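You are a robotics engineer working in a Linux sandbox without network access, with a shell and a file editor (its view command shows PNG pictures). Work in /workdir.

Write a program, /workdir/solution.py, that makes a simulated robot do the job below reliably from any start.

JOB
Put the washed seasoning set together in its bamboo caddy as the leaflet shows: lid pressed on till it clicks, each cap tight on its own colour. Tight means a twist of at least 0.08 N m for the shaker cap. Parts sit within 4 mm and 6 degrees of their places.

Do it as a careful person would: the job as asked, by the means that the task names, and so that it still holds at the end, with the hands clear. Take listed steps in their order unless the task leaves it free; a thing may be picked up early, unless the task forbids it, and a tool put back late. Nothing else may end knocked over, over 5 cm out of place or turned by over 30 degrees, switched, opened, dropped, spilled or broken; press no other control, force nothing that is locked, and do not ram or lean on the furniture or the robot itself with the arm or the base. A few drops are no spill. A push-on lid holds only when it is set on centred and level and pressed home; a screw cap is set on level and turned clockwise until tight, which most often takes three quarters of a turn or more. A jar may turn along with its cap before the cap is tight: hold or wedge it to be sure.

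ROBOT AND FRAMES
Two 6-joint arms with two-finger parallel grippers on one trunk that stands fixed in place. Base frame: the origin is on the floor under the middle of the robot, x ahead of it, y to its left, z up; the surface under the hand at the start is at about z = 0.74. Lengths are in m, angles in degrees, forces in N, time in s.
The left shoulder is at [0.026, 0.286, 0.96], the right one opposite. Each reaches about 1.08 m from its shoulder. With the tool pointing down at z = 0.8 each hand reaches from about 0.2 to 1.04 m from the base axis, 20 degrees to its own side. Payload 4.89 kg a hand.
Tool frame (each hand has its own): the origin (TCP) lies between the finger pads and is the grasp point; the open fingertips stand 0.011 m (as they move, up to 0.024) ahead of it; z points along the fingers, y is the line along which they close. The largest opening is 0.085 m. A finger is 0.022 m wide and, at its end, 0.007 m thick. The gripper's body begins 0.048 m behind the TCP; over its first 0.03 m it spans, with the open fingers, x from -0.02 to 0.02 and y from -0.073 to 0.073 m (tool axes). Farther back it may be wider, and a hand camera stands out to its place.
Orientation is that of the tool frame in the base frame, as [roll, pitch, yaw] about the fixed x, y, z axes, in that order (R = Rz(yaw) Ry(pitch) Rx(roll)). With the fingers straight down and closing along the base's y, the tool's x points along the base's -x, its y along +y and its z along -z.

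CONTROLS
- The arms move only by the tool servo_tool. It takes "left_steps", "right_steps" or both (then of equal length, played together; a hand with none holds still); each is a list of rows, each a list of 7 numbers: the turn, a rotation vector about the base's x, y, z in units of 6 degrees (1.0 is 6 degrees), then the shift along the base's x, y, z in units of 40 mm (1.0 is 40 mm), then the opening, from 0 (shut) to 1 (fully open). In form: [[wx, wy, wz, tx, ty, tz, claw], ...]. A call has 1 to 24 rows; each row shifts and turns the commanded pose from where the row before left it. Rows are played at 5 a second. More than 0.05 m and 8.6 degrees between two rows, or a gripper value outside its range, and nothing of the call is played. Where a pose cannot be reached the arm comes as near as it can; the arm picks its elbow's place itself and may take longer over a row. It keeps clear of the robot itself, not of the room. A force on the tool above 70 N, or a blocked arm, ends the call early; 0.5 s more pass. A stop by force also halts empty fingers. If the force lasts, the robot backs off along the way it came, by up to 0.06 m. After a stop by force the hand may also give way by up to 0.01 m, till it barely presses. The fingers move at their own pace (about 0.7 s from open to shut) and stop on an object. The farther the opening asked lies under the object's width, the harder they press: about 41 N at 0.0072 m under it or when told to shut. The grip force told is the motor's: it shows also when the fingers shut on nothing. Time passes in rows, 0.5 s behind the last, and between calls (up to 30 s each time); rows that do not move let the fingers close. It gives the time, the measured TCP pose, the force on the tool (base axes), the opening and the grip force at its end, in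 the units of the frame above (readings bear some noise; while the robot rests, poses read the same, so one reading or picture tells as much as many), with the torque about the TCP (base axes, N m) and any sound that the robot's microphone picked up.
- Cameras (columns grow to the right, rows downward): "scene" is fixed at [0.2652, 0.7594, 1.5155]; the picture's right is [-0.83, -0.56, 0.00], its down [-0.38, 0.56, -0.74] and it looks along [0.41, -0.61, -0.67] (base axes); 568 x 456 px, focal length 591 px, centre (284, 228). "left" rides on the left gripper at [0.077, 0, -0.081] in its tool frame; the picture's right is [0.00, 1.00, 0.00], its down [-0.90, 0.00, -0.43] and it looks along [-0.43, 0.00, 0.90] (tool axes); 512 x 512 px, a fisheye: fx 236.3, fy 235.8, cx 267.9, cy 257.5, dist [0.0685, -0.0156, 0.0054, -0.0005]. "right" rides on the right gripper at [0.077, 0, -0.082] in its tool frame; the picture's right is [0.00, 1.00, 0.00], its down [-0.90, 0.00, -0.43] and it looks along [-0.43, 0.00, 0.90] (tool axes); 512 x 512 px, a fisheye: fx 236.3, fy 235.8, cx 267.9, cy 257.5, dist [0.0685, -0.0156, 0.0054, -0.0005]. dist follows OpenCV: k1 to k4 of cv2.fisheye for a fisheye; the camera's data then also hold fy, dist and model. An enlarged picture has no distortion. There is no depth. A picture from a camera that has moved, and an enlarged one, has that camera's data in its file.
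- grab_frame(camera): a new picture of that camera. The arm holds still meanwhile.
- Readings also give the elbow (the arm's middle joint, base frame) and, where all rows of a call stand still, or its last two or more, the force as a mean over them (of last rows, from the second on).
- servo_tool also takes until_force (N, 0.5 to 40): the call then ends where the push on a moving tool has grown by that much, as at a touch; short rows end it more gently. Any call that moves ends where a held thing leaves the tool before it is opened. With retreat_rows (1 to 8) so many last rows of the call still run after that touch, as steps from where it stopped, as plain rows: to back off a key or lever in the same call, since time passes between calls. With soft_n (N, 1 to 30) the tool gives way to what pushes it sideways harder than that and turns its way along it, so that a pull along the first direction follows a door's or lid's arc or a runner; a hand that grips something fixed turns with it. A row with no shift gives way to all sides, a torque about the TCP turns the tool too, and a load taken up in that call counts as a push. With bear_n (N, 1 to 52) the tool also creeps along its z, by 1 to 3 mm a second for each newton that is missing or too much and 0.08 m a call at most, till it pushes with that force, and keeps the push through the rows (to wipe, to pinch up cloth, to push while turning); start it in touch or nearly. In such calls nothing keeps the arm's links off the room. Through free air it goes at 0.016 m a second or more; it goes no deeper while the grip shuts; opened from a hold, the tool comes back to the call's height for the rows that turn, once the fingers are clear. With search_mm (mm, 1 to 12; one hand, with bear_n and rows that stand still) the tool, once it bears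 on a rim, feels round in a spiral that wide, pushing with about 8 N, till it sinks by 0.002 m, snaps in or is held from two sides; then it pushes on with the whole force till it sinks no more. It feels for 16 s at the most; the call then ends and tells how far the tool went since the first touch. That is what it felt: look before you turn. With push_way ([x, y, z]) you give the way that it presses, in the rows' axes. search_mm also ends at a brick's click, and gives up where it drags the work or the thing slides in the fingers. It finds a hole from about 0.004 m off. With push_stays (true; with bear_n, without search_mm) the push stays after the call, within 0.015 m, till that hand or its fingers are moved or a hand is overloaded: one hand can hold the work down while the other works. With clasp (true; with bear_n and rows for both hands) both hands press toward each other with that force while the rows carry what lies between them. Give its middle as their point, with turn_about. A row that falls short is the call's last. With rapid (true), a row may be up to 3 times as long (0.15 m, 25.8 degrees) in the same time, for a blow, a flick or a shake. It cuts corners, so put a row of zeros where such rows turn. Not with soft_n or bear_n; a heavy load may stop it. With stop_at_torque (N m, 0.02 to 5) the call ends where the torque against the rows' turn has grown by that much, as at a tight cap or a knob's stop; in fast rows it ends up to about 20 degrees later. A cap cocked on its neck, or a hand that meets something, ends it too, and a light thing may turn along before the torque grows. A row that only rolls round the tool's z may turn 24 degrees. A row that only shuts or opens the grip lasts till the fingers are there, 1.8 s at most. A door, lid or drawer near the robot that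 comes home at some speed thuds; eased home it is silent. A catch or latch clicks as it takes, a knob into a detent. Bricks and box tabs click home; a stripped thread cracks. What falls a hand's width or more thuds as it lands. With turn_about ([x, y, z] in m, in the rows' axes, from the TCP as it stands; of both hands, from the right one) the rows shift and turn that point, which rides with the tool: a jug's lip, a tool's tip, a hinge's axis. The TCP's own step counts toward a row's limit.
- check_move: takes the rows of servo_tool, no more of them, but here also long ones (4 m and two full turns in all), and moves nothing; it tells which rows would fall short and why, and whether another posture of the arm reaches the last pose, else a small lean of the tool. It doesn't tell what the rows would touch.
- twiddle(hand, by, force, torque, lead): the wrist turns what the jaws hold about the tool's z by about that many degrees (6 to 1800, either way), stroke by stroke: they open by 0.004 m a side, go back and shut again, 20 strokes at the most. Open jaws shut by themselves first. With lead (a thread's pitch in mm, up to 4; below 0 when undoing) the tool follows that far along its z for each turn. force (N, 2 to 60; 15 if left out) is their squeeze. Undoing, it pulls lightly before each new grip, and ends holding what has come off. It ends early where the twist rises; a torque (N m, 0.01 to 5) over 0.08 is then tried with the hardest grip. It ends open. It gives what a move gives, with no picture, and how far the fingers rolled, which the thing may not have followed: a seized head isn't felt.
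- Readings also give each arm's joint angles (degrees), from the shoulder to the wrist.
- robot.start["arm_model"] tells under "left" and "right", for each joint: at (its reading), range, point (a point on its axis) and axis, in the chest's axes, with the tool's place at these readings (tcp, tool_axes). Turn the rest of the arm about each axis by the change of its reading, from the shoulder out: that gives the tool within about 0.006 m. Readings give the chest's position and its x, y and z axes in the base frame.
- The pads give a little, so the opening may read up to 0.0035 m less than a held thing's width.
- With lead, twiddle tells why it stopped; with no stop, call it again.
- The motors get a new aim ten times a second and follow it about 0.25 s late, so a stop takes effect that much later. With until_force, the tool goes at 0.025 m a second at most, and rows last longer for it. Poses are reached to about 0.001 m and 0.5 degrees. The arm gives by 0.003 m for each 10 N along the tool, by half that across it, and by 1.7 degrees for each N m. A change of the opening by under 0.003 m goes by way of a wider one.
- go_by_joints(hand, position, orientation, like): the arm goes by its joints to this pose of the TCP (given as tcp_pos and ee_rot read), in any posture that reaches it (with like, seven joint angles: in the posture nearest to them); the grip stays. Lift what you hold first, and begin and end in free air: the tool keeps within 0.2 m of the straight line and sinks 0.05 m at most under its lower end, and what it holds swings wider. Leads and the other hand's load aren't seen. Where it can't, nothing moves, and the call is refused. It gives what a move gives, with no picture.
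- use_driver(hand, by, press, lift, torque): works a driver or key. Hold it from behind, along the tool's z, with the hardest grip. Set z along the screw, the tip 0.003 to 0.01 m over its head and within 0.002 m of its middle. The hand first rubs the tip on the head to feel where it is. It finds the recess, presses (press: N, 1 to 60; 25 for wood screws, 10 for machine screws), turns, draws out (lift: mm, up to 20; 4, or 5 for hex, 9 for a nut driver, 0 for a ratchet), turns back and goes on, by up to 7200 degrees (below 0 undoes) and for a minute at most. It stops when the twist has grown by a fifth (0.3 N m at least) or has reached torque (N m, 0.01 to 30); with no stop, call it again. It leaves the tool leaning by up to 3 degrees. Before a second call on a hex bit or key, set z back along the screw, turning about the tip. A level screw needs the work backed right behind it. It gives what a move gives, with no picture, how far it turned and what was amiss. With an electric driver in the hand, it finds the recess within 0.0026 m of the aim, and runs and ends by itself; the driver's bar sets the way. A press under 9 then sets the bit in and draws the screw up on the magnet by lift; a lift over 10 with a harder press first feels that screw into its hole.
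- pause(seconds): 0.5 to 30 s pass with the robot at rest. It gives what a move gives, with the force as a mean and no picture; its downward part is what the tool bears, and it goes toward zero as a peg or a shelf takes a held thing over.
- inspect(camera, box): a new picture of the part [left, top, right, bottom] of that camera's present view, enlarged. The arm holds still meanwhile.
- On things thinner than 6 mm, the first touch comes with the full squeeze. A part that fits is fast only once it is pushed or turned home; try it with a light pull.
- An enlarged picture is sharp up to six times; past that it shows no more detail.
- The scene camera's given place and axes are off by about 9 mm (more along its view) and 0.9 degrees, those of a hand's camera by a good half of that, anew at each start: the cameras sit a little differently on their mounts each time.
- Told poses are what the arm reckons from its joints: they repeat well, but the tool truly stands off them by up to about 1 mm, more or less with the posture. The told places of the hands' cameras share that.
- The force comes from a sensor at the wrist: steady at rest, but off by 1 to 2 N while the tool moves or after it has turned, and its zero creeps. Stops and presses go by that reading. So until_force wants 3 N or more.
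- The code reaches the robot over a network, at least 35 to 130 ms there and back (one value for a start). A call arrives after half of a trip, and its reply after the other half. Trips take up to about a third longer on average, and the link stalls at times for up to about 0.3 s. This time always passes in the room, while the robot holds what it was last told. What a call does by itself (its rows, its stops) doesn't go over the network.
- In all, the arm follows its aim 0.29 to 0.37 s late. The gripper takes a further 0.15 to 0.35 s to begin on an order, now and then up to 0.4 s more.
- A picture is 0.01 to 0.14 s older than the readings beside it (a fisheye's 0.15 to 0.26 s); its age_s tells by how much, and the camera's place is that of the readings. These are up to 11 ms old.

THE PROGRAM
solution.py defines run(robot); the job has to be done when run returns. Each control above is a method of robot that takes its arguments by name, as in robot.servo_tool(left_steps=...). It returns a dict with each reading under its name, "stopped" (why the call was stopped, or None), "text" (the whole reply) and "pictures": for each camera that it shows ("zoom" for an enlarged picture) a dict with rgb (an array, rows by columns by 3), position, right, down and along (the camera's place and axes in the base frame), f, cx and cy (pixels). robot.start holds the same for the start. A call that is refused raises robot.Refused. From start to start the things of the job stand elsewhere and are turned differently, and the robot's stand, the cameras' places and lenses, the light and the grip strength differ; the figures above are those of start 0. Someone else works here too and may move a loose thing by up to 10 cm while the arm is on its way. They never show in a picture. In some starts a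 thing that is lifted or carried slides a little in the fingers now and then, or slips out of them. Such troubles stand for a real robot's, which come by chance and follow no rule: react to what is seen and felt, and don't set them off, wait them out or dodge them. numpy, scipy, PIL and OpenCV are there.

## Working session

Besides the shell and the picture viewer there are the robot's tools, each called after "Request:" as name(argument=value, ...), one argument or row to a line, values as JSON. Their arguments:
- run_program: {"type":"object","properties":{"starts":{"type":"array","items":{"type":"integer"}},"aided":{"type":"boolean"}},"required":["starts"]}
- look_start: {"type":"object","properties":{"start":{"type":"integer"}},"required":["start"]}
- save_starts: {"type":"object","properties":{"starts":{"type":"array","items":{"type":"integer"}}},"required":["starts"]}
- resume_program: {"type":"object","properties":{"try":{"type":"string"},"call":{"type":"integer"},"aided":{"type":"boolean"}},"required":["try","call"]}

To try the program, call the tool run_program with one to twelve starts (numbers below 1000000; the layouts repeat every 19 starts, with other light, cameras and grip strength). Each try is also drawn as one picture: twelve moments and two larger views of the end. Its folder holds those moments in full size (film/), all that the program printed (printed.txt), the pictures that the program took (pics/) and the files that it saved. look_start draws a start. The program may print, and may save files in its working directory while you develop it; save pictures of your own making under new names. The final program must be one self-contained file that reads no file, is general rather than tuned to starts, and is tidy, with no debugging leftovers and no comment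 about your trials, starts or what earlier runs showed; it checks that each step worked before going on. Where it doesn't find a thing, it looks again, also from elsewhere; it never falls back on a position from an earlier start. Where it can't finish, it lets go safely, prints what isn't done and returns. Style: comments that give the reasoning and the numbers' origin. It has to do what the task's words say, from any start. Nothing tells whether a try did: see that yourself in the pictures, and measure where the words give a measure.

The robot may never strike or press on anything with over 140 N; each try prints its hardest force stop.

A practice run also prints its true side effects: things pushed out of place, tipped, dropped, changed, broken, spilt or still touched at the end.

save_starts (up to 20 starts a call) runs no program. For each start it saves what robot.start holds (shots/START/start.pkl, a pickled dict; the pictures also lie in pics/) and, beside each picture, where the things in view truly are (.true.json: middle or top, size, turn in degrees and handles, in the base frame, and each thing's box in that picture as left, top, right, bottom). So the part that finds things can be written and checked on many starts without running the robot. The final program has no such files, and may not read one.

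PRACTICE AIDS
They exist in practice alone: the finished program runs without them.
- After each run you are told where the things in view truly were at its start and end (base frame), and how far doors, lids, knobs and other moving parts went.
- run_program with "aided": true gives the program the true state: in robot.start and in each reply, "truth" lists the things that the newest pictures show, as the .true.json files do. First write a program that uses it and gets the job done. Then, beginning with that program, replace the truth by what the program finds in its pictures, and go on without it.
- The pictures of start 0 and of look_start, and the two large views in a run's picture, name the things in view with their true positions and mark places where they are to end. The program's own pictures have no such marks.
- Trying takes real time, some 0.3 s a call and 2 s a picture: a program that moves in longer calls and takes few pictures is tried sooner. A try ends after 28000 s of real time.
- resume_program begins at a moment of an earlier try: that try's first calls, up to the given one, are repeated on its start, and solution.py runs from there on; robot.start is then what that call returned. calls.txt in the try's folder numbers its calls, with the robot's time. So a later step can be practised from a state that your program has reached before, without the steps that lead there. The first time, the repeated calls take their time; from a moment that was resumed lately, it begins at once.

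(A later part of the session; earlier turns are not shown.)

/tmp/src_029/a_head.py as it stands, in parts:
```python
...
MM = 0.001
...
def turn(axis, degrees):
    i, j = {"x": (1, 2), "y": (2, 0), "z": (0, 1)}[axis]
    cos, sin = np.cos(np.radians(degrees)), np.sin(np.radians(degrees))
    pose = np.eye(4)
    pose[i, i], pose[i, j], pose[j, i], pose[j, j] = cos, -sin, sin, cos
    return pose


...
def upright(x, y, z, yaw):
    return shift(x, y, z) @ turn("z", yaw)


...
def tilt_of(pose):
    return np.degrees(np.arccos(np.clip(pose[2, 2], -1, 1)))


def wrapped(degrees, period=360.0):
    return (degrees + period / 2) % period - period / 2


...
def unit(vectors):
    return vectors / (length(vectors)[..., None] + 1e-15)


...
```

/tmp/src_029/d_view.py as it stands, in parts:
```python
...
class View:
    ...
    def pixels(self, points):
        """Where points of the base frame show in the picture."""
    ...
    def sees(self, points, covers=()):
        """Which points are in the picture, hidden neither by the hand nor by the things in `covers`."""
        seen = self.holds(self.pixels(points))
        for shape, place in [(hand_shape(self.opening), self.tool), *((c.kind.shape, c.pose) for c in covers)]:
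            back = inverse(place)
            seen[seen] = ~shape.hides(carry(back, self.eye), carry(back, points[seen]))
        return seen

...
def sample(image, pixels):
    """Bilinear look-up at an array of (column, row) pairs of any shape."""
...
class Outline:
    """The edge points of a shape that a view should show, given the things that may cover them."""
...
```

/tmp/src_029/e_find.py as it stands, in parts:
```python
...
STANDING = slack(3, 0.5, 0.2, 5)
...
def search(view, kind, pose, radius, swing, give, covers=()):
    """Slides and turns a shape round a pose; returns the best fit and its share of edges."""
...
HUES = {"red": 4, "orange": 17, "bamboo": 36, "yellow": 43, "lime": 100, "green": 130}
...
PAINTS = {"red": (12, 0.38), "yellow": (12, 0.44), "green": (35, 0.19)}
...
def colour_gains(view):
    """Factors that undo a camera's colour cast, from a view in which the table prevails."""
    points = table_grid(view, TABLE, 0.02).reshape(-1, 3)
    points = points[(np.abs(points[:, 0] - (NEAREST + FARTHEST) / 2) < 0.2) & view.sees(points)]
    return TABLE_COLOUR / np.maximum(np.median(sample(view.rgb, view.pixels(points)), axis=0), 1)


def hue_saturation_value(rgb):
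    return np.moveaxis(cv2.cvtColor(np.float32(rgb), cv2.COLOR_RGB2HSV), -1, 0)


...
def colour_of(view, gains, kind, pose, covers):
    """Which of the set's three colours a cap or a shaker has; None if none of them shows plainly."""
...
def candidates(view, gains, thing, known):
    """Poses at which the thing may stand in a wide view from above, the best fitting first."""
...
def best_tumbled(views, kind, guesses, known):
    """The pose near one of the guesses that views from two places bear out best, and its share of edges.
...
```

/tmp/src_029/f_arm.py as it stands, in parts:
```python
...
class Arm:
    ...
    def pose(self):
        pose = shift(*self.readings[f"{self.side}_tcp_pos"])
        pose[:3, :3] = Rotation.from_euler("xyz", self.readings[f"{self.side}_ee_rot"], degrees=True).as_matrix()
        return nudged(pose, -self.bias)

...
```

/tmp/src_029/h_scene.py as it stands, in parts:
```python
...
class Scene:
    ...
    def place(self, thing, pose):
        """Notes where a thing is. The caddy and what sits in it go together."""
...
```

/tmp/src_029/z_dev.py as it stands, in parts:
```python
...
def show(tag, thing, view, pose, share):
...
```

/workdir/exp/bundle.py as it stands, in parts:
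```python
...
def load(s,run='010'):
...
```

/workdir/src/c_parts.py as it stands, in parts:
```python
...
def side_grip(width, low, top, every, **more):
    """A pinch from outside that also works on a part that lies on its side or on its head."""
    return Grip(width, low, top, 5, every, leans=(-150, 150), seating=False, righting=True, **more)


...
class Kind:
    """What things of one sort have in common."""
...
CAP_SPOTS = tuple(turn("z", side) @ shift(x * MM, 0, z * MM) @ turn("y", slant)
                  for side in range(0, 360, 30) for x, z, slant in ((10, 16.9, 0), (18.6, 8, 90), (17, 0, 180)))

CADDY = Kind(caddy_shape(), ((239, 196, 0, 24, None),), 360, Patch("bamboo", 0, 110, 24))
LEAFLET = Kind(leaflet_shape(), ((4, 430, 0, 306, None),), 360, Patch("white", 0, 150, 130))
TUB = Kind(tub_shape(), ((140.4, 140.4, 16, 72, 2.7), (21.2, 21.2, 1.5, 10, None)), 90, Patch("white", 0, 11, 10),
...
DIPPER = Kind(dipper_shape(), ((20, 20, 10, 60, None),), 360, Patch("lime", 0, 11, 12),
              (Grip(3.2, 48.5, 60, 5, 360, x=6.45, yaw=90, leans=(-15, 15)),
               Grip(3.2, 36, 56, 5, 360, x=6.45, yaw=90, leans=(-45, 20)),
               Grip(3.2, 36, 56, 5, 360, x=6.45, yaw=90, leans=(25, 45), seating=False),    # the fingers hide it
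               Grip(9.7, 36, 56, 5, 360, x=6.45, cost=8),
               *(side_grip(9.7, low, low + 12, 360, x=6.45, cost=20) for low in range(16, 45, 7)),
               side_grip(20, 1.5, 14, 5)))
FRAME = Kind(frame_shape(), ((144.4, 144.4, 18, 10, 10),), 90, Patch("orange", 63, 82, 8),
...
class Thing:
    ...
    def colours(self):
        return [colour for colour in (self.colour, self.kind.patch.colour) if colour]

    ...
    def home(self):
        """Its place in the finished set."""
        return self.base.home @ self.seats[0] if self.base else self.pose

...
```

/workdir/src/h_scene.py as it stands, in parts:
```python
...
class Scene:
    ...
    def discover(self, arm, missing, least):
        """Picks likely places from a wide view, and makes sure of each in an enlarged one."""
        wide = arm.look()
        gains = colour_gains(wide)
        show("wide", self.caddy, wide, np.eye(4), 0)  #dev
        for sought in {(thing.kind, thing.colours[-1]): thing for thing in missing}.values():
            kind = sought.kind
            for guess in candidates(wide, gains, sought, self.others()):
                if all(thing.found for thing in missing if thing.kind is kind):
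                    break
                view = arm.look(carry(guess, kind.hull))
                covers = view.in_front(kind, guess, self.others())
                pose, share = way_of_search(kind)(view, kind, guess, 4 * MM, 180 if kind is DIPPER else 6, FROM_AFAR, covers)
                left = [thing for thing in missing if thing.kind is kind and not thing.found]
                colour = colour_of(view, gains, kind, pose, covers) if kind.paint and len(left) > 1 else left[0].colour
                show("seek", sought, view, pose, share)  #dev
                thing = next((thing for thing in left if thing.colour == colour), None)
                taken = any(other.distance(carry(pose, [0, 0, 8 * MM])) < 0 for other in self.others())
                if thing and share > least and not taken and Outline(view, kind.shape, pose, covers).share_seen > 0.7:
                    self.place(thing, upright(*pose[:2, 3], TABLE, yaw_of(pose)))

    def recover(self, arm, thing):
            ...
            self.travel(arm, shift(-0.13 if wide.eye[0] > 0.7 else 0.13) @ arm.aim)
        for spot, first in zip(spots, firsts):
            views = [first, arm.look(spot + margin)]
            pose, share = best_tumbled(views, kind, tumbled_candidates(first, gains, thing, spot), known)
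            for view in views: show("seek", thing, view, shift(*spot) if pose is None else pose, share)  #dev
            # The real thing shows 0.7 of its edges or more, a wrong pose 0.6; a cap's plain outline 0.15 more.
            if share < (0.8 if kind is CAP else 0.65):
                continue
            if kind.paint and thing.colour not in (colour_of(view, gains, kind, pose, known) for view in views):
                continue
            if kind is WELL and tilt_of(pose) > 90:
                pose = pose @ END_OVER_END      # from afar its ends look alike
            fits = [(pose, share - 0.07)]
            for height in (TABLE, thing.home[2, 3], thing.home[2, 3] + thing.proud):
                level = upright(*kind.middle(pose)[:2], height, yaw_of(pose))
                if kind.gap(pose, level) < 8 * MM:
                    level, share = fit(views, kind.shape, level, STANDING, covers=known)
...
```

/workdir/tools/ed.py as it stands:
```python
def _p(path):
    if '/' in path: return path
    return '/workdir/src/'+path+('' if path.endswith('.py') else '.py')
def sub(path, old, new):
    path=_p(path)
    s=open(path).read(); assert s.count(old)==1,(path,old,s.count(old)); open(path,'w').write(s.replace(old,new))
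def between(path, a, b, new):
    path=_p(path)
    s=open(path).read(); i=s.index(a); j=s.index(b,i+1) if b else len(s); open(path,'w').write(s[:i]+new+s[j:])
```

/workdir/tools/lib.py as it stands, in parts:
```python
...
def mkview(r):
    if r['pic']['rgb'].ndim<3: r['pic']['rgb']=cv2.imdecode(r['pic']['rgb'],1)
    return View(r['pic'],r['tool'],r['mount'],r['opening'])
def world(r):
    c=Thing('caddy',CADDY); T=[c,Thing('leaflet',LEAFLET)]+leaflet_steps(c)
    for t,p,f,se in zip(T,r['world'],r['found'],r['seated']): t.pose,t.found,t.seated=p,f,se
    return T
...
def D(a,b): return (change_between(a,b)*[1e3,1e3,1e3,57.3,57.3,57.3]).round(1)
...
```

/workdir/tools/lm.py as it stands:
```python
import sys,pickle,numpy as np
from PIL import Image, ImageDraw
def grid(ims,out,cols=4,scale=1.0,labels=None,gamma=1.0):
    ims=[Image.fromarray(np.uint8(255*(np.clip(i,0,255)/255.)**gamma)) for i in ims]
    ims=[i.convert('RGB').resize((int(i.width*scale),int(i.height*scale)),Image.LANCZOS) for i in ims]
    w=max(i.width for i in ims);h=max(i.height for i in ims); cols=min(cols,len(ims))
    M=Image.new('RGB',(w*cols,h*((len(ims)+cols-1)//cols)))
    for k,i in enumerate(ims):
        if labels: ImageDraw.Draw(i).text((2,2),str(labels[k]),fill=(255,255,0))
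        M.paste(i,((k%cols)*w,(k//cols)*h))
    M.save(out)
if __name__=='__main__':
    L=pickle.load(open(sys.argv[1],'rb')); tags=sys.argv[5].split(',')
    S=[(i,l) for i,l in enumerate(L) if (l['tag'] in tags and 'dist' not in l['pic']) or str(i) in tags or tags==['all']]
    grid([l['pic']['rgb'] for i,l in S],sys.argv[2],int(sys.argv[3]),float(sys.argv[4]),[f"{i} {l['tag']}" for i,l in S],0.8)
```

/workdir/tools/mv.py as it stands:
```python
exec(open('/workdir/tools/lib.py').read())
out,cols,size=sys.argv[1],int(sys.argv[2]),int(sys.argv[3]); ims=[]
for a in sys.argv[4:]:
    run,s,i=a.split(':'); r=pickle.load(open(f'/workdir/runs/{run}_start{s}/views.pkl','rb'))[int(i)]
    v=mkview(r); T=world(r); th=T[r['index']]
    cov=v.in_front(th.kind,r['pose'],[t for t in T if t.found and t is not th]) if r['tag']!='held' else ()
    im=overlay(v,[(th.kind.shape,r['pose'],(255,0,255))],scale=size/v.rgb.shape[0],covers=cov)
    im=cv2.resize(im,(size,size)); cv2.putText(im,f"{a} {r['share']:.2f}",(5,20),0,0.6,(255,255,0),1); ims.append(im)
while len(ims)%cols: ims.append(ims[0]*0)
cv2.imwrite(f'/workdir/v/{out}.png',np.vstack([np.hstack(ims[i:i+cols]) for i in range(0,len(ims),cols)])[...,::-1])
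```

Request:
run_program(
  starts=[946,953,951,954,955,956],
)

```text
start 946: the program ran to its end; ended at 553 s after 330 calls; force stops 0; side effects: none; picture: runs/032_start946/film.png
truly, at the start (base frame, m): clear tub middle [0.915, 0.333, 0.776], turned -14.0 degrees; dipper well middle [0.725, 0.164, 0.763], turned -163.0 degrees; corner cup middle [0.804, -0.202, 0.765], turned -176.0 degrees; corner cup middle [0.734, 0.025, 0.765], turned -23.0 degrees; corner cup middle [0.733, -0.105, 0.765], turned 73.0 degrees; corner cup middle [0.765, -0.418, 0.765], turned 156.0 degrees; little dipper middle [1.043, -0.051, 0.77], turned -61.0 degrees; seal frame middle [0.72, 0.314, 0.745], turned -97.0 degrees; chilli shaker middle [1.003, -0.308, 0.78], turned -12.0 degrees; cumin shaker middle [0.919, -0.223, 0.78], turned 21.0 degrees; peppercorn shaker middle [0.675, -0.294, 0.78], turned 132.0 degrees; tub lid middle [0.796, 0.556, 0.756], turned 26.0 degrees; shaker cap middle [0.898, -0.069, 0.748], turned 118.0 degrees; shaker cap middle [0.717, -0.215, 0.748], turned -14.0 degrees; shaker cap middle [0.788, -0.301, 0.748], turned 43.0 degrees
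truly, at the end (base frame, m): clear tub middle [0.889, 0.135, 0.784], turned 0.0 degrees; dipper well middle [0.889, 0.135, 0.775], turned -179.0 degrees; corner cup middle [0.922, 0.103, 0.777], turned -90.0 degrees; corner cup middle [0.922, 0.168, 0.777], turned 0.0 degrees; corner cup middle [0.855, 0.168, 0.777], turned 90.0 degrees; corner cup middle [0.855, 0.101, 0.777], turned 180.0 degrees; little dipper middle [0.889, 0.135, 0.788], turned -89.0 degrees; seal frame middle [0.72, 0.314, 0.745], turned -97.0 degrees; chilli shaker middle [1.003, -0.308, 0.78], turned -12.0 degrees; cumin shaker middle [0.919, -0.223, 0.78], turned 21.0 degrees; peppercorn shaker middle [0.675, -0.294, 0.78], turned 132.0 degrees; tub lid middle [0.796, 0.556, 0.756], turned 26.0 degrees; shaker cap middle [0.898, -0.069, 0.748], turned 118.0 degrees; shaker cap middle [0.717, -0.215, 0.748], turned -14.0 degrees; shaker cap middle [0.788, -0.301, 0.748], turned 43.0 degrees
Trouble: TEST DROP.
Stopped: TEST OVER True. Not done: seal frame, lid, green shaker, yellow shaker, red shaker, green cap, yellow cap, red cap.

start 953: the program ran to its end; ended at 634 s after 360 calls; force stops 0; side effects: none; picture: runs/032_start953/film.png
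truly, at the start (base frame, m): clear tub middle [0.952, 0.296, 0.776], turned 86.0 degrees; dipper well middle [0.826, 0.238, 0.763], turned 103.0 degrees; corner cup middle [0.983, -0.22, 0.765], turned 99.0 degrees; corner cup middle [0.849, -0.237, 0.765], turned -110.0 degrees; corner cup middle [0.887, -0.474, 0.765], turned -62.0 degrees; corner cup middle [0.735, -0.176, 0.765], turned 106.0 degrees; little dipper middle [0.834, -0.127, 0.77], turned 174.0 degrees; seal frame middle [0.704, 0.268, 0.745], turned 99.0 degrees; chilli shaker middle [0.688, -0.052, 0.78], turned 24.0 degrees; cumin shaker middle [0.724, -0.345, 0.78], turned -163.0 degrees; peppercorn shaker middle [0.805, -0.364, 0.78], turned -31.0 degrees; tub lid middle [0.798, 0.477, 0.756], turned -97.0 degrees; shaker cap middle [0.881, -0.133, 0.748], turned -7.0 degrees; shaker cap middle [0.63, -0.146, 0.748], turned 166.0 degrees; shaker cap middle [0.602, -0.031, 0.748], turned 103.0 degrees; bamboo caddy middle [0.84, 0.047, 0.752], turned -90.0 degrees
truly, at the end (base frame, m): clear tub middle [0.841, 0.084, 0.784], turned 90.0 degrees; dipper well middle [0.841, 0.084, 0.775], turned 90.0 degrees; corner cup middle [0.807, 0.118, 0.777], turned 90.0 degrees; corner cup middle [0.874, 0.118, 0.777], turned 0.0 degrees; corner cup middle [0.874, 0.05, 0.777], turned -90.0 degrees; corner cup middle [0.808, 0.051, 0.777], turned 180.0 degrees; little dipper middle [0.841, 0.083, 0.788], turned -90.0 degrees; seal frame middle [0.704, 0.268, 0.745], turned 99.0 degrees; chilli shaker middle [0.688, -0.052, 0.78], turned 24.0 degrees; cumin shaker middle [0.724, -0.345, 0.78], turned -163.0 degrees; peppercorn shaker middle [0.805, -0.364, 0.78], turned -31.0 degrees; tub lid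 middle [0.798, 0.477, 0.756], turned -97.0 degrees; shaker cap middle [0.881, -0.133, 0.748], turned -7.0 degrees; shaker cap middle [0.63, -0.146, 0.748], turned 166.0 degrees; shaker cap middle [0.602, -0.031, 0.748], turned 103.0 degrees
Trouble: TEST DROP.
Trouble: the dipper is not where it was.
Stopped: TEST OVER True. Not done: seal frame, lid, green shaker, yellow shaker, red shaker, green cap, yellow cap, red cap.

start 951: the program ran to its end; ended at 581 s after 337 calls; force stops 0; side effects: none; picture: runs/032_start951/film.png
truly, at the start (base frame, m): clear tub middle [0.921, 0.353, 0.776], turned -94.0 degrees; dipper well middle [0.584, 0.167, 0.763], turned -106.0 degrees; corner cup middle [0.925, -0.094, 0.765], turned -70.0 degrees; corner cup middle [1.048, -0.206, 0.765], turned 155.0 degrees; corner cup middle [0.659, -0.27, 0.765], turned 137.0 degrees; corner cup middle [0.801, -0.179, 0.765], turned -109.0 degrees; little dipper middle [0.731, -0.069, 0.77], turned -88.0 degrees; seal frame middle [0.723, 0.334, 0.745], turned 83.0 degrees; chilli shaker middle [0.719, -0.411, 0.78], turned -102.0 degrees; cumin shaker middle [0.866, -0.304, 0.78], turned 119.0 degrees; peppercorn shaker middle [0.871, -0.397, 0.78], turned 109.0 degrees; tub lid middle [0.721, 0.521, 0.756], turned -77.0 degrees; shaker cap middle [0.636, -0.064, 0.748], turned 18.0 degrees; shaker cap middle [0.881, -0.221, 0.748], turned 5.0 degrees; shaker cap middle [0.67, 0.134, 0.748], turned -172.0 degrees; bamboo caddy middle [0.84, 0.097, 0.752], turned -90.0 degrees
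truly, at the end (base frame, m): clear tub middle [0.839, 0.133, 0.784], turned -90.0 degrees; dipper well middle [0.84, 0.132, 0.775], turned -89.0 degrees; corner cup middle [0.806, 0.099, 0.777], turned 180.0 degrees; corner cup middle [0.873, 0.165, 0.777], turned 0.0 degrees; corner cup middle [0.873, 0.099, 0.777], turned -90.0 degrees; corner cup middle [0.806, 0.166, 0.777], turned 90.0 degrees; little dipper middle [0.838, 0.132, 0.788], turned -90.0 degrees; seal frame middle [0.723, 0.334, 0.745], turned 83.0 degrees; chilli shaker middle [0.719, -0.411, 0.78], turned -102.0 degrees; cumin shaker middle [0.866, -0.304, 0.78], turned 119.0 degrees; peppercorn shaker middle [0.871, -0.397, 0.78], turned 109.0 degrees; tub lid middle [0.721, 0.521, 0.756], turned -77.0 degrees; shaker cap middle [0.636, -0.064, 0.748], turned 18.0 degrees; shaker cap middle [0.881, -0.221, 0.748], turned 5.0 degrees; shaker cap middle [0.67, 0.134, 0.748], turned -172.0 degrees
Trouble: TEST DROP.
Stopped: TEST OVER True. Not done: seal frame, lid, green shaker, yellow shaker, red shaker, green cap, yellow cap, red cap.

start 954: the program ran to its end; ended at 994 s after 472 calls; force stops 0; side effects: none; picture: runs/032_start954/film.png
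truly, at the start (base frame, m): clear tub middle [0.863, 0.169, 0.776], turned -101.0 degrees; dipper well middle [0.859, -0.208, 0.763], turned 91.0 degrees; corner cup middle [0.856, -0.538, 0.765], turned 156.0 degrees; corner cup middle [0.652, -0.356, 0.765], turned 87.0 degrees; corner cup middle [0.778, -0.407, 0.765], turned 6.0 degrees; corner cup middle [0.948, -0.355, 0.765], turned 115.0 degrees; little dipper middle [0.86, -0.278, 0.77], turned 10.0 degrees; seal frame middle [0.648, 0.229, 0.745], turned -135.0 degrees; chilli shaker middle [0.637, -0.566, 0.78], turned -98.0 degrees; cumin shaker middle [0.651, -0.44, 0.78], turned 157.0 degrees; peppercorn shaker middle [0.725, -0.255, 0.78], turned -135.0 degrees; tub lid middle [0.738, 0.432, 0.756], turned 77.0 degrees; shaker cap middle [0.647, -0.264, 0.748], turned -8.0 degrees; shaker cap middle [0.58, -0.459, 0.748], turned -136.0 degrees; shaker cap middle [0.93, -0.261, 0.748], turned -21.0 degrees; bamboo caddy middle [0.79, -0.053, 0.752], turned -90.0 degrees
truly, at the end (base frame, m): clear tub middle [0.791, -0.016, 0.784], turned -90.0 degrees; dipper well middle [0.791, -0.016, 0.775], turned 90.0 degrees; corner cup middle [0.824, -0.049, 0.777], turned -90.0 degrees; corner cup middle [0.758, 0.018, 0.777], turned 89.0 degrees; corner cup middle [0.825, 0.017, 0.777], turned 0.0 degrees; corner cup middle [0.758, -0.049, 0.777], turned 180.0 degrees; little dipper middle [0.791, -0.015, 0.788], turned 4.0 degrees; seal frame middle [0.648, 0.229, 0.745], turned -135.0 degrees; chilli shaker middle [0.637, -0.566, 0.78], turned -98.0 degrees; cumin shaker middle [0.651, -0.44, 0.78], turned 157.0 degrees; peppercorn shaker middle [0.725, -0.255, 0.78], turned -135.0 degrees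; tub lid middle [0.738, 0.432, 0.756], turned 77.0 degrees; shaker cap middle [0.647, -0.264, 0.748], turned -8.0 degrees; shaker cap middle [0.58, -0.459, 0.748], turned -136.0 degrees; shaker cap middle [0.93, -0.261, 0.748], turned -21.0 degrees
Trouble: TEST DROP.
Trouble: the fingers missed the dipper.
Trouble: the fingers missed the dipper.
Trouble: the fingers missed the dipper.
Trouble: the fingers missed the dipper.
Trouble: the fingers missed the dipper.
Trouble: the fingers missed the dipper.
Trouble: the fingers missed the dipper.
Trouble: the fingers missed the dipper.
Trouble: the fingers missed the dipper.
Trouble: the fingers missed the dipper.
Trouble: the fingers missed the dipper.
Trouble: the fingers missed the dipper.
Trouble: the fingers missed the dipper.
Trouble: the fingers missed the dipper.
Trouble: the fingers missed the dipper.
Trouble: the fingers missed the dipper.
Trouble: the fingers missed the dipper.
Trouble: the fingers missed the dipper.
Trouble: the fingers missed the dipper.
Stopped: 20 tries have not finished one step. Not done: dipper, seal frame, lid, green shaker, yellow shaker, red shaker, green cap, yellow cap, red cap.

start 955: the program ran to its end; ended at 443 s after 269 calls; force stops 0; side effects: none; picture: runs/032_start955/film.png
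truly, at the start (base frame, m): clear tub middle [0.845, 0.407, 0.776], turned -177.0 degrees; dipper well middle [0.638, 0.142, 0.763], turned -79.0 degrees; corner cup middle [0.724, -0.144, 0.765], turned -83.0 degrees; corner cup middle [0.918, -0.184, 0.765], turned 37.0 degrees; corner cup middle [0.785, -0.041, 0.765], turned -16.0 degrees; corner cup middle [0.814, -0.179, 0.765], turned 171.0 degrees; little dipper middle [0.669, -0.013, 0.77], turned -126.0 degrees; seal frame middle [0.638, 0.384, 0.745], turned -15.0 degrees; chilli shaker middle [0.614, -0.311, 0.78], turned -159.0 degrees; cumin shaker middle [0.909, -0.317, 0.78], turned -170.0 degrees; peppercorn shaker middle [0.923, -0.066, 0.78], turned 149.0 degrees; tub lid middle [0.746, 0.632, 0.756], turned 102.0 degrees; shaker cap middle [0.726, -0.232, 0.748], turned 68.0 degrees; shaker cap middle [0.806, -0.393, 0.748], turned 17.0 degrees; shaker cap middle [0.578, -0.103, 0.748], turned -84.0 degrees; bamboo caddy middle [0.79, 0.147, 0.752], turned -90.0 degrees
truly, at the end (base frame, m): clear tub middle [0.79, 0.184, 0.784], turned 180.0 degrees; dipper well middle [0.79, 0.184, 0.775], turned -90.0 degrees; corner cup middle [0.823, 0.15, 0.777], turned -90.0 degrees; corner cup middle [0.757, 0.217, 0.777], turned 90.0 degrees; corner cup middle [0.823, 0.217, 0.777], turned 0.0 degrees; corner cup middle [0.757, 0.15, 0.777], turned 180.0 degrees; little dipper middle [0.791, 0.185, 0.788], turned -90.0 degrees; seal frame middle [0.638, 0.384, 0.745], turned -15.0 degrees; chilli shaker middle [0.614, -0.311, 0.78], turned -159.0 degrees; cumin shaker middle [0.909, -0.317, 0.78], turned -170.0 degrees; peppercorn shaker middle [0.923, -0.066, 0.78], turned 149.0 degrees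; tub lid middle [0.746, 0.632, 0.756], turned 102.0 degrees; shaker cap middle [0.726, -0.232, 0.748], turned 68.0 degrees; shaker cap middle [0.806, -0.393, 0.748], turned 17.0 degrees; shaker cap middle [0.578, -0.103, 0.748], turned -84.0 degrees; bamboo caddy middle [0.79, 0.147, 0.752], turned -90.0 degrees
Trouble: TEST DROP.
Stopped: TEST OVER True. Not done: seal frame, lid, green shaker, yellow shaker, red shaker, green cap, yellow cap, red cap.

start 956: the program ran to its end; ended at 679 s after 313 calls; force stops 0; side effects: none; picture: runs/032_start956/film.png
truly, at the start (base frame, m): clear tub middle [0.872, 0.402, 0.776], turned -86.0 degrees; dipper well middle [0.66, 0.546, 0.763], turned -168.0 degrees; corner cup middle [0.815, -0.039, 0.765], turned -119.0 degrees; corner cup middle [0.92, -0.053, 0.765], turned -101.0 degrees; corner cup middle [0.693, -0.141, 0.765], turned -41.0 degrees; corner cup middle [0.963, -0.192, 0.765], turned 40.0 degrees; little dipper middle [0.613, 0.264, 0.77], turned 177.0 degrees; seal frame middle [0.654, 0.38, 0.745], turned -101.0 degrees; chilli shaker middle [0.799, -0.203, 0.78], turned -100.0 degrees; cumin shaker middle [0.754, -0.299, 0.78], turned -22.0 degrees; peppercorn shaker middle [0.685, -0.253, 0.78], turned -106.0 degrees; tub lid middle [0.823, 0.614, 0.756], turned -31.0 degrees; shaker cap middle [0.641, -0.038, 0.748], turned -153.0 degrees; shaker cap middle [0.574, -0.041, 0.748], turned -125.0 degrees; shaker cap middle [0.579, 0.158, 0.748], turned -157.0 degrees
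truly, at the end (base frame, m): clear tub middle [0.79, 0.184, 0.784], turned -90.0 degrees; dipper well middle [0.791, 0.184, 0.775], turned -180.0 degrees; corner cup middle [0.824, 0.151, 0.777], turned -90.0 degrees; corner cup middle [0.757, 0.15, 0.777], turned -180.0 degrees; corner cup middle [0.824, 0.217, 0.777], turned 0.0 degrees; corner cup middle [0.756, 0.217, 0.777], turned 89.0 degrees; little dipper middle [0.742, 0.151, 0.812], turned -43.0 degrees; seal frame middle [0.654, 0.38, 0.745], turned -101.0 degrees; chilli shaker middle [0.799, -0.203, 0.78], turned -100.0 degrees; cumin shaker middle [0.754, -0.299, 0.78], turned -22.0 degrees; peppercorn shaker middle [0.685, -0.253, 0.78], turned -106.0 degrees; tub lid middle [0.823, 0.614, 0.756], turned -31.0 degrees; shaker cap middle [0.641, -0.038, 0.748], turned -153.0 degrees; shaker cap middle [0.574, -0.041, 0.748], turned -125.0 degrees; shaker cap middle [0.579, 0.158, 0.748], turned -157.0 degrees; bamboo caddy middle [0.79, 0.147, 0.752], turned -90.0 degrees
Trouble: TEST DROP.
Stopped: no hand can bring the dipper to its place. Not done: dipper, seal frame, lid, green shaker, yellow shaker, red shaker, green cap, yellow cap, red cap.
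```

```bash
cd /workdir && sed -n '/TEST DROP/,$p' runs/032_start954/log.txt | head -24; for s in 946 953 951 955 956; do echo == $s; sed -n '/TEST DROP/,$p' runs/032_start$s/log.txt | grep "RECOVERED\|PLAN" | head -14| cut -d']' -f2- | tr '\n' ';' | sed 's/RECOVERED/R/g;s/PLAN/P/g;s/corner //g'; echo; done; grep "seek dipper" runs/032_start956/log.txt | tail -2
```

```text
[228 380s] TROUBLE TEST DROP
[234 394s]   v75 wide caddy 0.00 F ([0.0, 0.0, 0.0], 0)
[240 398s]   v76 seek dipper 0.50  ([0.722, -0.251, 0.825], 36)
[240 398s]   v77 seek dipper 0.50  ([0.722, -0.251, 0.825], 36)
[241 398s]   v78 seek dipper 0.54  ([0.726, -0.245, 0.83], 30)
[241 398s]   v79 seek dipper 0.54  ([0.726, -0.245, 0.83], 30)
[242 398s]   v80 seek dipper 0.56  ([1.003, 0.058, 0.743], 164)
[242 398s]   v81 seek dipper 0.56  ([1.003, 0.058, 0.743], 164)
[247 500s]   v82 wide caddy 0.00 F ([0.0, 0.0, 0.0], 0)
[252 510s]   v83 wide caddy 0.00 F ([0.0, 0.0, 0.0], 0)
[255 515s]   v84 wide caddy 0.00 F ([0.0, 0.0, 0.0], 0)
[260 519s]   v85 seek dipper 0.67  ([0.793, -0.046, 0.793], -87)
[260 519s]   v86 seek dipper 0.67  ([0.793, -0.046, 0.793], -87)
[260 519s] RECOVERED dipper [ 0.768 -0.044  0.81 ] 56.3
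[260 519s] PLAN dipper left -10 3.2 True 69
[264 556s]   v87 meas dipper 0.68  [0.8 0.2 1.  1.2 0.4 1. ]
[265 556s]   v88 meas dipper 0.68  [1.1 0.1 0.9 1.2 0.2 0.9]
[268 562s] grip 0.0 21.7 [ 0.5  0.2 -0.2]
[269 563s] TROUBLE the fingers missed the dipper
[271 567s] PLAN dipper left -10 3.2 True 86
[275 570s]   v89 meas dipper 0.67  [-0.3  0.2  0.5  1.4  0.   0.2]
[276 570s]   v90 meas dipper 0.67  [-0.4  0.2  0.5  1.4 -0.2  0.2]
[279 576s] grip 0.0 24.0 [0.4 0.  0. ]
[280 577s] TROUBLE the fingers missed the dipper
== 946
 R dipper [0.891 0.121 0.811] 53.6; P dipper left 45 9.7 False 60; P dipper left 0 3.2 True 11;
== 953
 R dipper [0.857 0.044 0.81 ] 94.7; P dipper left 95 20 False 30; R dipper [0.67 0.05 0.75] 91.6; P dipper left -40 20 False 54; P dipper left 0 3.2 True 11;
== 951
 R dipper [0.807 0.079 0.819] 69.4; P dipper right 55 9.7 False 100; P dipper left 0 3.2 True 11;
== 955
 R dipper [0.756 0.166 0.788] 0.0; P dipper left 0 3.2 True 23;
== 956
 R dipper [0.74  0.149 0.813] 57.3; P dipper left 0 0 False 1; R dipper [0.743 0.15  0.813] 56.7; P dipper right 0 0 False 0; R dipper [0.742 0.15  0.813] 58.4; P dipper right 0 0 False 1; R dipper [0.743 0.15  0.813] 57.8; P dipper right 0 0 False 1; R dipper [0.744 0.15  0.812] 57.6;
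[311 643s]   v85 seek dipper 0.83  ([0.743, 0.176, 0.796], -64)
[311 643s]   v86 seek dipper 0.83  ([0.743, 0.176, 0.796], -64)
```

```bash
cd /workdir && python3 tools/mv.py dip 3 500 032:954:75 032:954:85 032:954:86 032:954:87 032:956:85 032:956:86 | tail -1; sed -n '/^def likely_spots/,/^def best_tumbled/p' src/e_find.py
```

```text
def likely_spots(view, gains, thing, known):
    """Where a wide view shows a lost part's colours; the plainest spots and those near its last place first."""
    patch = thing.kind.patch
    patch = replace(patch, inner=0, outer=patch.outer - patch.inner, height=40)
    spots, kept = [], []
    for colour in thing.colours:
        like = {colour} if colour == "white" else {name for name, hue in HUES.items() if abs(hue - HUES[colour]) < 20}
        lookalikes = [other for other in known if like.intersection(other.colours)]
        for spot, score in colour_spots(view, gains, patch, colour, lookalikes):
            spots.append((spot, score - length(spot[:2] - thing.pose[:2, 3])))
    for spot, _ in ranked(spots):
        if all(length(spot - other) > 0.7 * thing.kind.size for other in kept):
            kept.append(spot)
    return kept[:5]


def tumbled_candidates(view, gains, thing, spot):
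    """Poses in any attitude, on the table or on other things, in which a part may cover a spot of a view.

    Its outlines from all sides, 15 degrees apart, are turned and scaled as stencils and slid over
    the picture's edge directions, where edges near its colour count the most. The three best
    poses of each slant are kept, since one view often can't tell the slants apart.
    """
    kind = thing.kind
    cell = max(1.2 * MM, kind.size / 20)
    flat = view.aimed(spot, 2.3 * kind.size + 0.01, cell / 2)
    coloured = cv2.dilate(cv2.blur(likeness(flat.rgb * gains, thing.colours[0]), (3, 3)), np.ones((9, 9)))
    directions = np.float32((edge_directions(flat, 2.0) * (0.4 + 0.6 * coloured[..., None]))[::2, ::2])
    distance, centre, half = length(spot - view.eye), flat.lens["cx"], int(1.35 * kind.size / cell)
    distances = distance * (view.eye[2] - TABLE - np.array([0.015, 0.05, 0.085])) / (view.eye[2] - spot[2])

    def match(aspect, outline, roll, away):
        spin = np.exp(1j * np.radians(roll))
        points = (outline.pixels - centre) @ [[0.5], [0.5j]] * spin * distance / away
        columns, rows = np.rint(points.view(float)).astype(int).clip(-half, half).T + half
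        stencil = np.zeros((2 * half + 1, 2 * half + 1, 1), np.complex64)
        np.add.at(stencil, (rows, columns, 0), (outline.normals @ [1, 1j] * spin) ** 2)
        _, score, _, corner = cv2.minMaxLoc(cv2.matchTemplate(directions, stencil.view(np.float32), cv2.TM_CCORR))
        swing = spin_between(UP, [*(np.add(corner, half) - centre / 2) * cell, distance])
        pose = flat.pose @ nudged(np.eye(4), np.r_[0, 0, 0, swing]) @ upright(0, 0, away, roll) @ aspect
        return pose, score / (len(points) + 25)

    poses = []
    for slant in range(0, 181, 15):
        found, kept = [], []
        sides = max(1, round(kind.period * np.sin(np.radians(slant)) / 15))
        for side in np.arange(sides) * kind.period / sides:
            aspect = DOWN @ turn("y", slant) @ upright(0, 0, -kind.height / 2, side)
            outline = Outline(flat, kind.shape, flat.pose @ shift(z=distance) @ aspect)
            found += [best_of([match(aspect, outline, roll, away) for away in distances]) for roll in range(0, 360, 10)]
        for pose, _ in ranked(found):
            if len(kept) < 3 and all(kind.gap(pose, other) > 5 * cell for other in kept):
                kept.append(pose)
        poses += kept
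    return poses


def best_tumbled(views, kind, guesses, known):
```

View /workdir/v/dip.png

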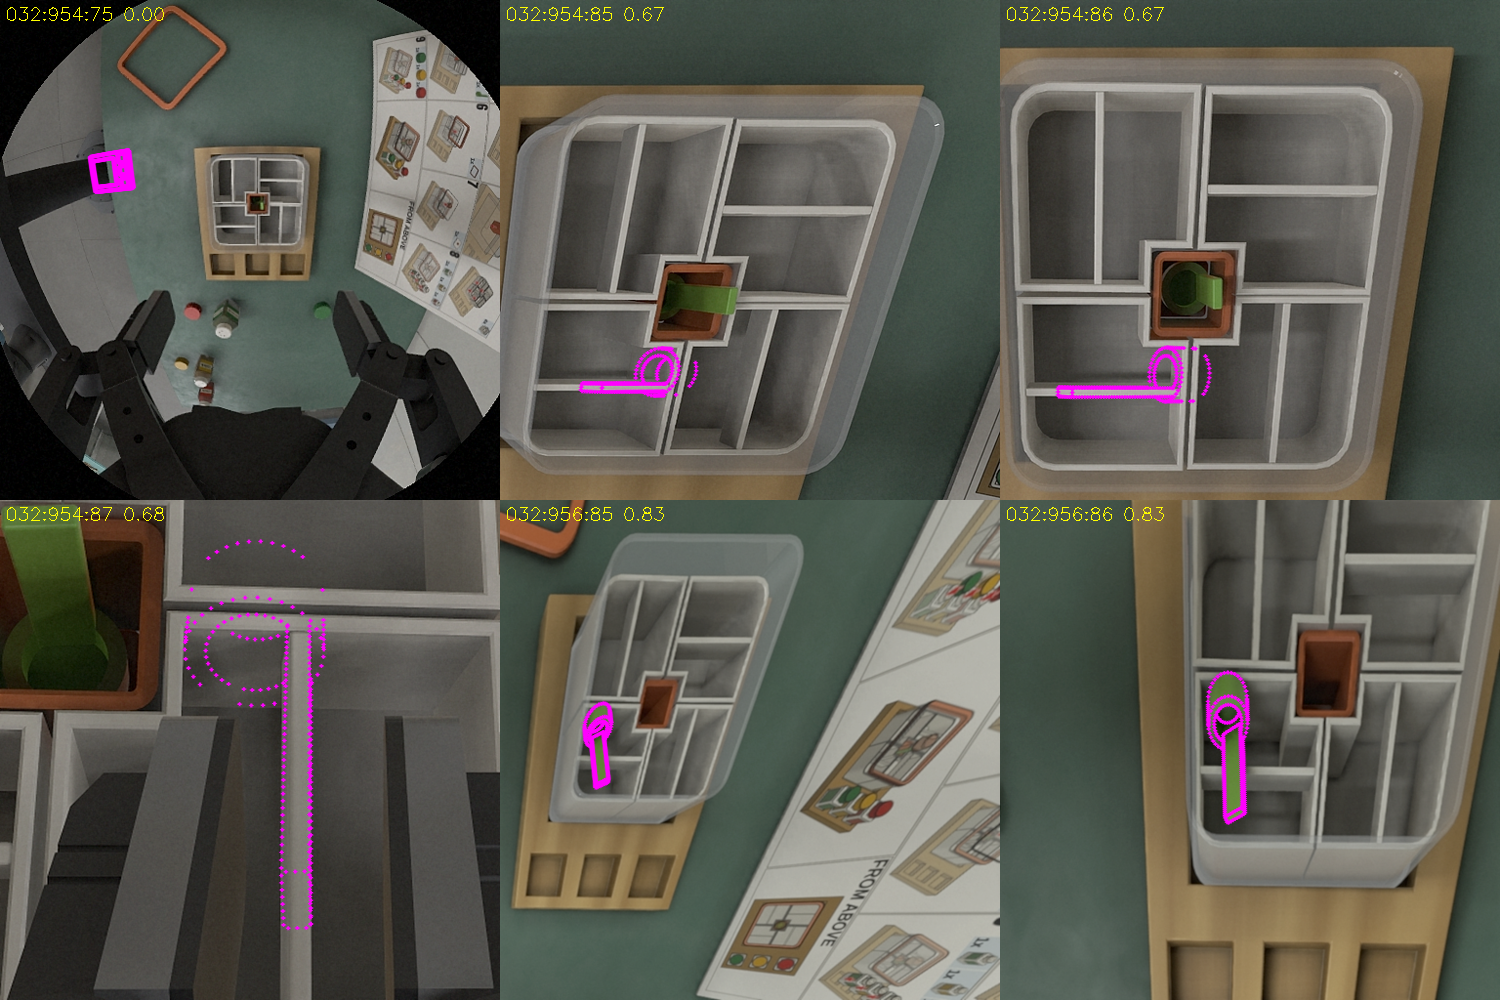

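```bash
cd /workdir && python3 - <<'EOF'
import glob,re,collections
C=collections.Counter(); seen=set()
for f in sorted(glob.glob('runs/*/log.txt')):
    s=int(re.search(r'start(\d+)',f).group(1))
    L=open(f).read().split('\n'); plan=None; phase=None
    for i,l in enumerate(L):
        if ' PLAN ' in l: plan=l.split('PLAN')[1]; phase='plan'
        elif '] grip ' in l: phase='carry'
        elif ' held ' in l and ' v' in l and 'thing' not in l: phase='hover'
        elif '] down ' in l: phase='down'
        if 'TROUBLE' in l and ('left the tool' in l or 'slipped out' in l) and s<900:
            rec=next((x.split('RECOVERED')[1] for x in L[i:] if 'RECOVERED' in x),None)
            if (s,plan) in seen: continue
            seen.add((s,plan)); C[phase]+=1
            if phase!='carry': print(f[5:-8],phase,plan,rec)
print(C)
EOF
sed -n '/^HUES/,/^def candidates/p' src/e_find.py; sed -n '/^def colour_of/,/^def likely/p' src/e_find.py;  sed -n '/^def search(/,/^def search_in/p' src/e_find.py
```

```text
012_start38 plan  tub left 0 2.7 True 0 None
Counter({'carry': 32, 'plan': 1})
HUES = {"red": 4, "orange": 17, "bamboo": 36, "yellow": 43, "lime": 100, "green": 130}
TABLE_COLOUR = np.float32([0.82, 1.0, 0.9])
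# How far the hue of a cap or label may be off, and its least saturation: what the light does, and half as much again.
PAINTS = {"red": (12, 0.38), "yellow": (12, 0.44), "green": (35, 0.19)}
NEAREST, FARTHEST = 0.42, 1.25      # the stretch of x in which things are looked for


def table_grid(view, height, spacing):
    """Points of a level plane within 0.4 m to either side of the camera."""
    xs, ys = np.arange(NEAREST, FARTHEST, spacing), view.eye[1] + np.arange(-0.4, 0.4, spacing)
    return np.dstack([*np.meshgrid(xs, ys), np.full((len(ys), len(xs)), height)])


def colour_gains(view):
    """Factors that undo a camera's colour cast, from a view in which the table prevails."""
    points = table_grid(view, TABLE, 0.02).reshape(-1, 3)
    points = points[(np.abs(points[:, 0] - (NEAREST + FARTHEST) / 2) < 0.2) & view.sees(points)]
    return TABLE_COLOUR / np.maximum(np.median(sample(view.rgb, view.pixels(points)), axis=0), 1)


def hue_saturation_value(rgb):
    return np.moveaxis(cv2.cvtColor(np.float32(rgb), cv2.COLOR_RGB2HSV), -1, 0)


def likeness(rgb, colour):
    """From 0 to 1, how much each pixel has that colour, once the camera's cast is undone."""
    hue, saturation, value = hue_saturation_value(rgb)
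    if colour == "white":
        return np.exp(-(saturation / 0.12) ** 2) * np.minimum(value / 2, 1)
    return np.exp(-(wrapped(hue - HUES[colour]) / 16) ** 2) * np.minimum(saturation * value / 0.5, 1)


def colour_spots(view, gains, patch, colour, lookalikes=()):
    """Points at which a thing on the table might show such a patch, with their scores; the best first."""
    spacing = max(2.0, patch.outer / 16)
    points = table_grid(view, TABLE + patch.height * MM, spacing * MM)
    pixels = view.pixels(points)
    alike = likeness(sample(cv2.GaussianBlur(view.rgb, None, 0.7), pixels) * gains, colour) * view.holds(pixels)
    # Known things of a like colour count little, but not nothing: the thing may lie on them.
    weights = np.ones(view.rgb.shape[:2], np.float32)
    for other in lookalikes:
        for corners in view.pixels(carry(other.pose, other.kind.shape.triangles)):
            cv2.fillConvexPoly(weights, np.int32(corners), 0.4)
    alike = alike * sample(cv2.erode(weights, np.ones((5, 5))), pixels)
    # The colour has to fill the patch and to stop at a band of 15 mm along its border.
    ticks = spacing * np.arange(-int((patch.outer + 20) / spacing), int((patch.outer + 20) / spacing) + 1)
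    radius = np.hypot(*np.meshgrid(ticks, ticks))
    beyond = np.maximum(radius - patch.outer, patch.inner - radius)
    inside, band = beyond <= 0, (beyond > 5) & (beyond < 20)
    scores = cv2.filter2D(np.float32(alike), -1, inside / inside.sum() - band / band.sum())
    # Beyond 42 degrees from straight down, things hide each other too much.
    scores[length(points[..., :2] - view.eye[:2]) > 0.9 * (view.eye[2] - TABLE)] = 0
    while scores.max() > 0.13:
        best = points[np.unravel_index(np.argmax(scores), scores.shape)]
        yield best, scores.max()
        scores[length(points - best) < (patch.outer + 10) * MM] = 0


def colour_of(view, gains, kind, pose, covers):
    """Which of the set's three colours a cap or a shaker has; None if none of them shows plainly."""
    spots = pose @ np.array(kind.paint)
    points = spots[:, :3, 3]
    facing = np.sum(spots[:, :3, 2] * unit(view.eye - points), axis=1) > 0.15
    points = points[facing & view.sees(points, covers)]
    if len(points) < 5:
        return None
    rgb = sample(cv2.GaussianBlur(view.rgb, None, 1), view.pixels(points)) * gains
    hue, saturation, _ = hue_saturation_value(rgb[None])
    note("    hues", np.median(wrapped(hue - 60)) + 60, np.median(saturation))  #dev
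    for colour, (spread, palest) in PAINTS.items():
        if np.mean((np.abs(wrapped(hue - HUES[colour])) < spread) & (saturation > palest)) > 0.6:
            return colour
    return None


def candidates(view, gains, thing, known):
def colour_of(view, gains, kind, pose, covers):
    """Which of the set's three colours a cap or a shaker has; None if none of them shows plainly."""
    spots = pose @ np.array(kind.paint)
    points = spots[:, :3, 3]
    facing = np.sum(spots[:, :3, 2] * unit(view.eye - points), axis=1) > 0.15
    points = points[facing & view.sees(points, covers)]
    if len(points) < 5:
        return None
    rgb = sample(cv2.GaussianBlur(view.rgb, None, 1), view.pixels(points)) * gains
    hue, saturation, _ = hue_saturation_value(rgb[None])
    note("    hues", np.median(wrapped(hue - 60)) + 60, np.median(saturation))  #dev
    for colour, (spread, palest) in PAINTS.items():
        if np.mean((np.abs(wrapped(hue - HUES[colour])) < spread) & (saturation > palest)) > 0.6:
            return colour
    return None


def candidates(view, gains, thing, known):
    """Poses at which the thing may stand in a wide view from above, the best fitting first."""
    kind, patch = thing.kind, thing.kind.patch
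    fits = []
    for (x, y, _), _ in itertools.islice(colour_spots(view, gains, patch, thing.colours[-1]), 40):
        guess = shift(x, y, TABLE)
        covers = view.in_front(kind, guess, known)
        taken = any(other.distance([x, y, TABLE + MM]) < 0 for other in known)
        if taken or not view.sees(carry(guess, [[0, 0, patch.height * MM]]), covers)[0]:
            continue
        fits.append(way_of_search(kind)(view, kind, guess, (8 + 0.4 * patch.outer) * MM, 180, FROM_AFAR, covers))
        if len(fits) == 8:
            break
    # In a wide view the real thing shows 0.6 of its edges or more.
    return [pose for pose, share in ranked(fits) if share > 0.5]


def likely_spots(view, gains, thing, known):
def search(view, kind, pose, radius, swing, give, covers=()):
    """Slides and turns a shape round a pose; returns the best fit and its share of edges."""
    middle = kind.middle(pose)
    step = max(1.5 * MM, 1.6 / view.scale_at(middle), radius / 12)
    ticks = step * np.arange(-round(radius / step), round(radius / step) + 1)
    moves = np.array([(x, y, 0) for x in ticks for y in ticks if np.hypot(x, y) <= radius + step / 2])
    swing = min(swing, kind.period / 2 if abs(pose[2, 2]) > 0.9 else 180)
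    lever = length((carry(pose, kind.hull) - middle)[:, :2]).max()
    yaws = np.linspace(-swing, swing, 1 + 2 * int(np.ceil(np.radians(swing) * lever / (2 * step))))
    blur = 0.8 * step * view.scale_at(middle)
    found = ranked(best_shift(view, kind, swung(pose, middle, yaw), moves, blur, covers) for yaw in yaws)
    return best_of([fit([view], kind.shape, guess, give, 2 * step, covers) for guess, _ in found[:3]])


def search_in_depth(view, kind, pose, radius, swing, give, covers=()):
```

```bash
cd /workdir && export OMP_NUM_THREADS=1 OPENBLAS_NUM_THREADS=1 && python3 - <<'EOF'
import sys; sys.path.insert(0,'tools')
from ed import *
between('e_find','def colour_of(','def candidates(','''def shows_colour(view, gains, thing, pose, covers):
    """Whether a painted part's own colour shows plainly where it would at this pose."""
    spots = pose @ np.array(thing.kind.paint)
    points = spots[:, :3, 3]
    facing = np.sum(spots[:, :3, 2] * unit(view.eye - points), axis=1) > 0.15
    points = points[facing & view.sees(points, covers)]
    if len(points) < 5:
        return False
    rgb = sample(cv2.GaussianBlur(view.rgb, None, 1), view.pixels(points)) * gains
    hue, saturation, _ = hue_saturation_value(rgb[None])
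    note("    hues", np.median(wrapped(hue - 60)) + 60, np.median(saturation))  #dev
    spread, palest = PAINTS[thing.colours[0]]
    return np.mean((np.abs(wrapped(hue - HUES[thing.colours[0]])) < spread) & (saturation > palest)) > 0.6


''')
sub('e_find','''"green": (35, 0.19)}''','''"lime": (35, 0.25), "green": (35, 0.19)}''')
sub('e_find','''# How far the hue of a cap or label may be off, and its least saturation: what the light does, and half as much again.''','''# How far a part's hue may be off, and its least saturation: what the light does, and half as much again.''')
sub('h_scene','''                colour = colour_of(view, gains, kind, pose, covers) if kind.paint and len(left) > 1 else left[0].colour
                show("seek", sought, view, pose, share)  #dev
                thing = next((thing for thing in left if thing.colour == colour), None)
''','''                if kind.paint and len(left) > 1:
                    left = [thing for thing in left if shows_colour(view, gains, thing, pose, covers)]
                show("seek", sought, view, pose, share)  #dev
''')
sub('h_scene','''                if thing and share > least and not taken and Outline(view, kind.shape, pose, covers).share_seen > 0.7:
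                    self.place(thing, upright''','''                if left and share > least and not taken and Outline(view, kind.shape, pose, covers).share_seen > 0.7:
                    self.place(left[0], upright''')
sub('h_scene','''thing.colour not in (colour_of(view, gains, kind, pose, known) for view in views):''','''not any(shows_colour(view, gains, thing, pose, known) for view in views):''')
sub('c_parts','''CADDY = Kind(''','''CADDY = Kind(''')
sub('c_parts','''for x, z, slant in ((10, 16.9, 0), (18.6, 8, 90), (17, 0, 180)))
''','''for x, z, slant in ((10, 16.9, 0), (18.6, 8, 90), (17, 0, 180)))
HANDLE_SPOTS = tuple(upright(6.45 * MM, 0, z * MM, side) @ turn("y", 90)
                     for side in (0, 90, 180, 270) for z in range(20, 57, 3))
''')
sub('c_parts','''               side_grip(20, 1.5, 14, 5)))''','''               side_grip(20, 1.5, 14, 5)), HANDLE_SPOTS)''')
EOF
cat > exp/dipcol.py <<'EOF'
exec(open('/workdir/tools/lib.py').read())
H=[]
def note(*a): H.append(a[1:])
R=[]
for f in sorted(glob.glob('/workdir/runs/0[23]*/views.pkl')):
    if int(f.split('/')[-2][:3])<25: continue
    V=pickle.load(open(f,'rb')); w=None
    for i,r in enumerate(V):
        if r['tag']=='wide': w=r
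        if r['tag']=='seek' and r['name']=='dipper' and r['share']>0.62:
            g=colour_gains(mkview(w)); T=world(r); H.clear()
            ok=shows_colour(mkview(r),g,T[8],r['pose'],[t for t in T if t.found and t is not T[8]])
            if H: R.append(H[0])
            if not ok: print(f[14:-10],i,round(r['share'],2),H,round(tilt_of(r['pose'])))
R=np.array(R); print(len(R),np.percentile(R,[0,2,10,50,90,98,100],axis=0).T)
V=pickle.load(open('/workdir/runs/032_start954/views.pkl','rb'))
T=world(V[85]); d=T[8]; known=[t for t in T if t.found and t is not d]
views=[mkview(V[85]),mkview(V[86])]
p,s=best_tumbled(views,DIPPER,[d.home@turn('z',y) for y in range(0,360,30)],known)
print(s,D(d.home,p))
for v in views:
    p,s=search(v,DIPPER,d.home,2*MM,180,STANDING,known); print(s,D(d.home,p),shows_colour(v,colour_gains(mkview(V[84])),d,p,known))
EOF
python3 exp/dipcol.py
```

```text
029_start936 85 0.79 [(np.float32(16.255096), np.float32(0.017874066))] 103
029_start936 86 0.79 [(np.float32(9.202072), np.float32(0.014287303))] 103
029_start936 90 0.86 [] 0
029_start936 94 0.89 [] 0
031_start950 83 0.88 [] 0
032_start954 85 0.67 [(np.float32(2.088089), np.float32(0.04157312))] 56
032_start954 86 0.67 [(np.float32(-13.009888), np.float32(0.035919))] 56
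032_start955 71 0.86 [] 0
174 [[-13.01   46.454  88.86   91.715  94.385  98.124 101.344]
 [  0.014   0.219   0.535   0.593   0.677   0.695   0.713]]
0.8211678832116789 [-1.4  1.   1.1 -0.1  0.2 92.9]
0.7942857142857143 [-0.7  1.   0.  -0.   0.  93.6] True
0.8686868686868687 [-1.2  1.   0.   0.1  0.  94.9] False
```

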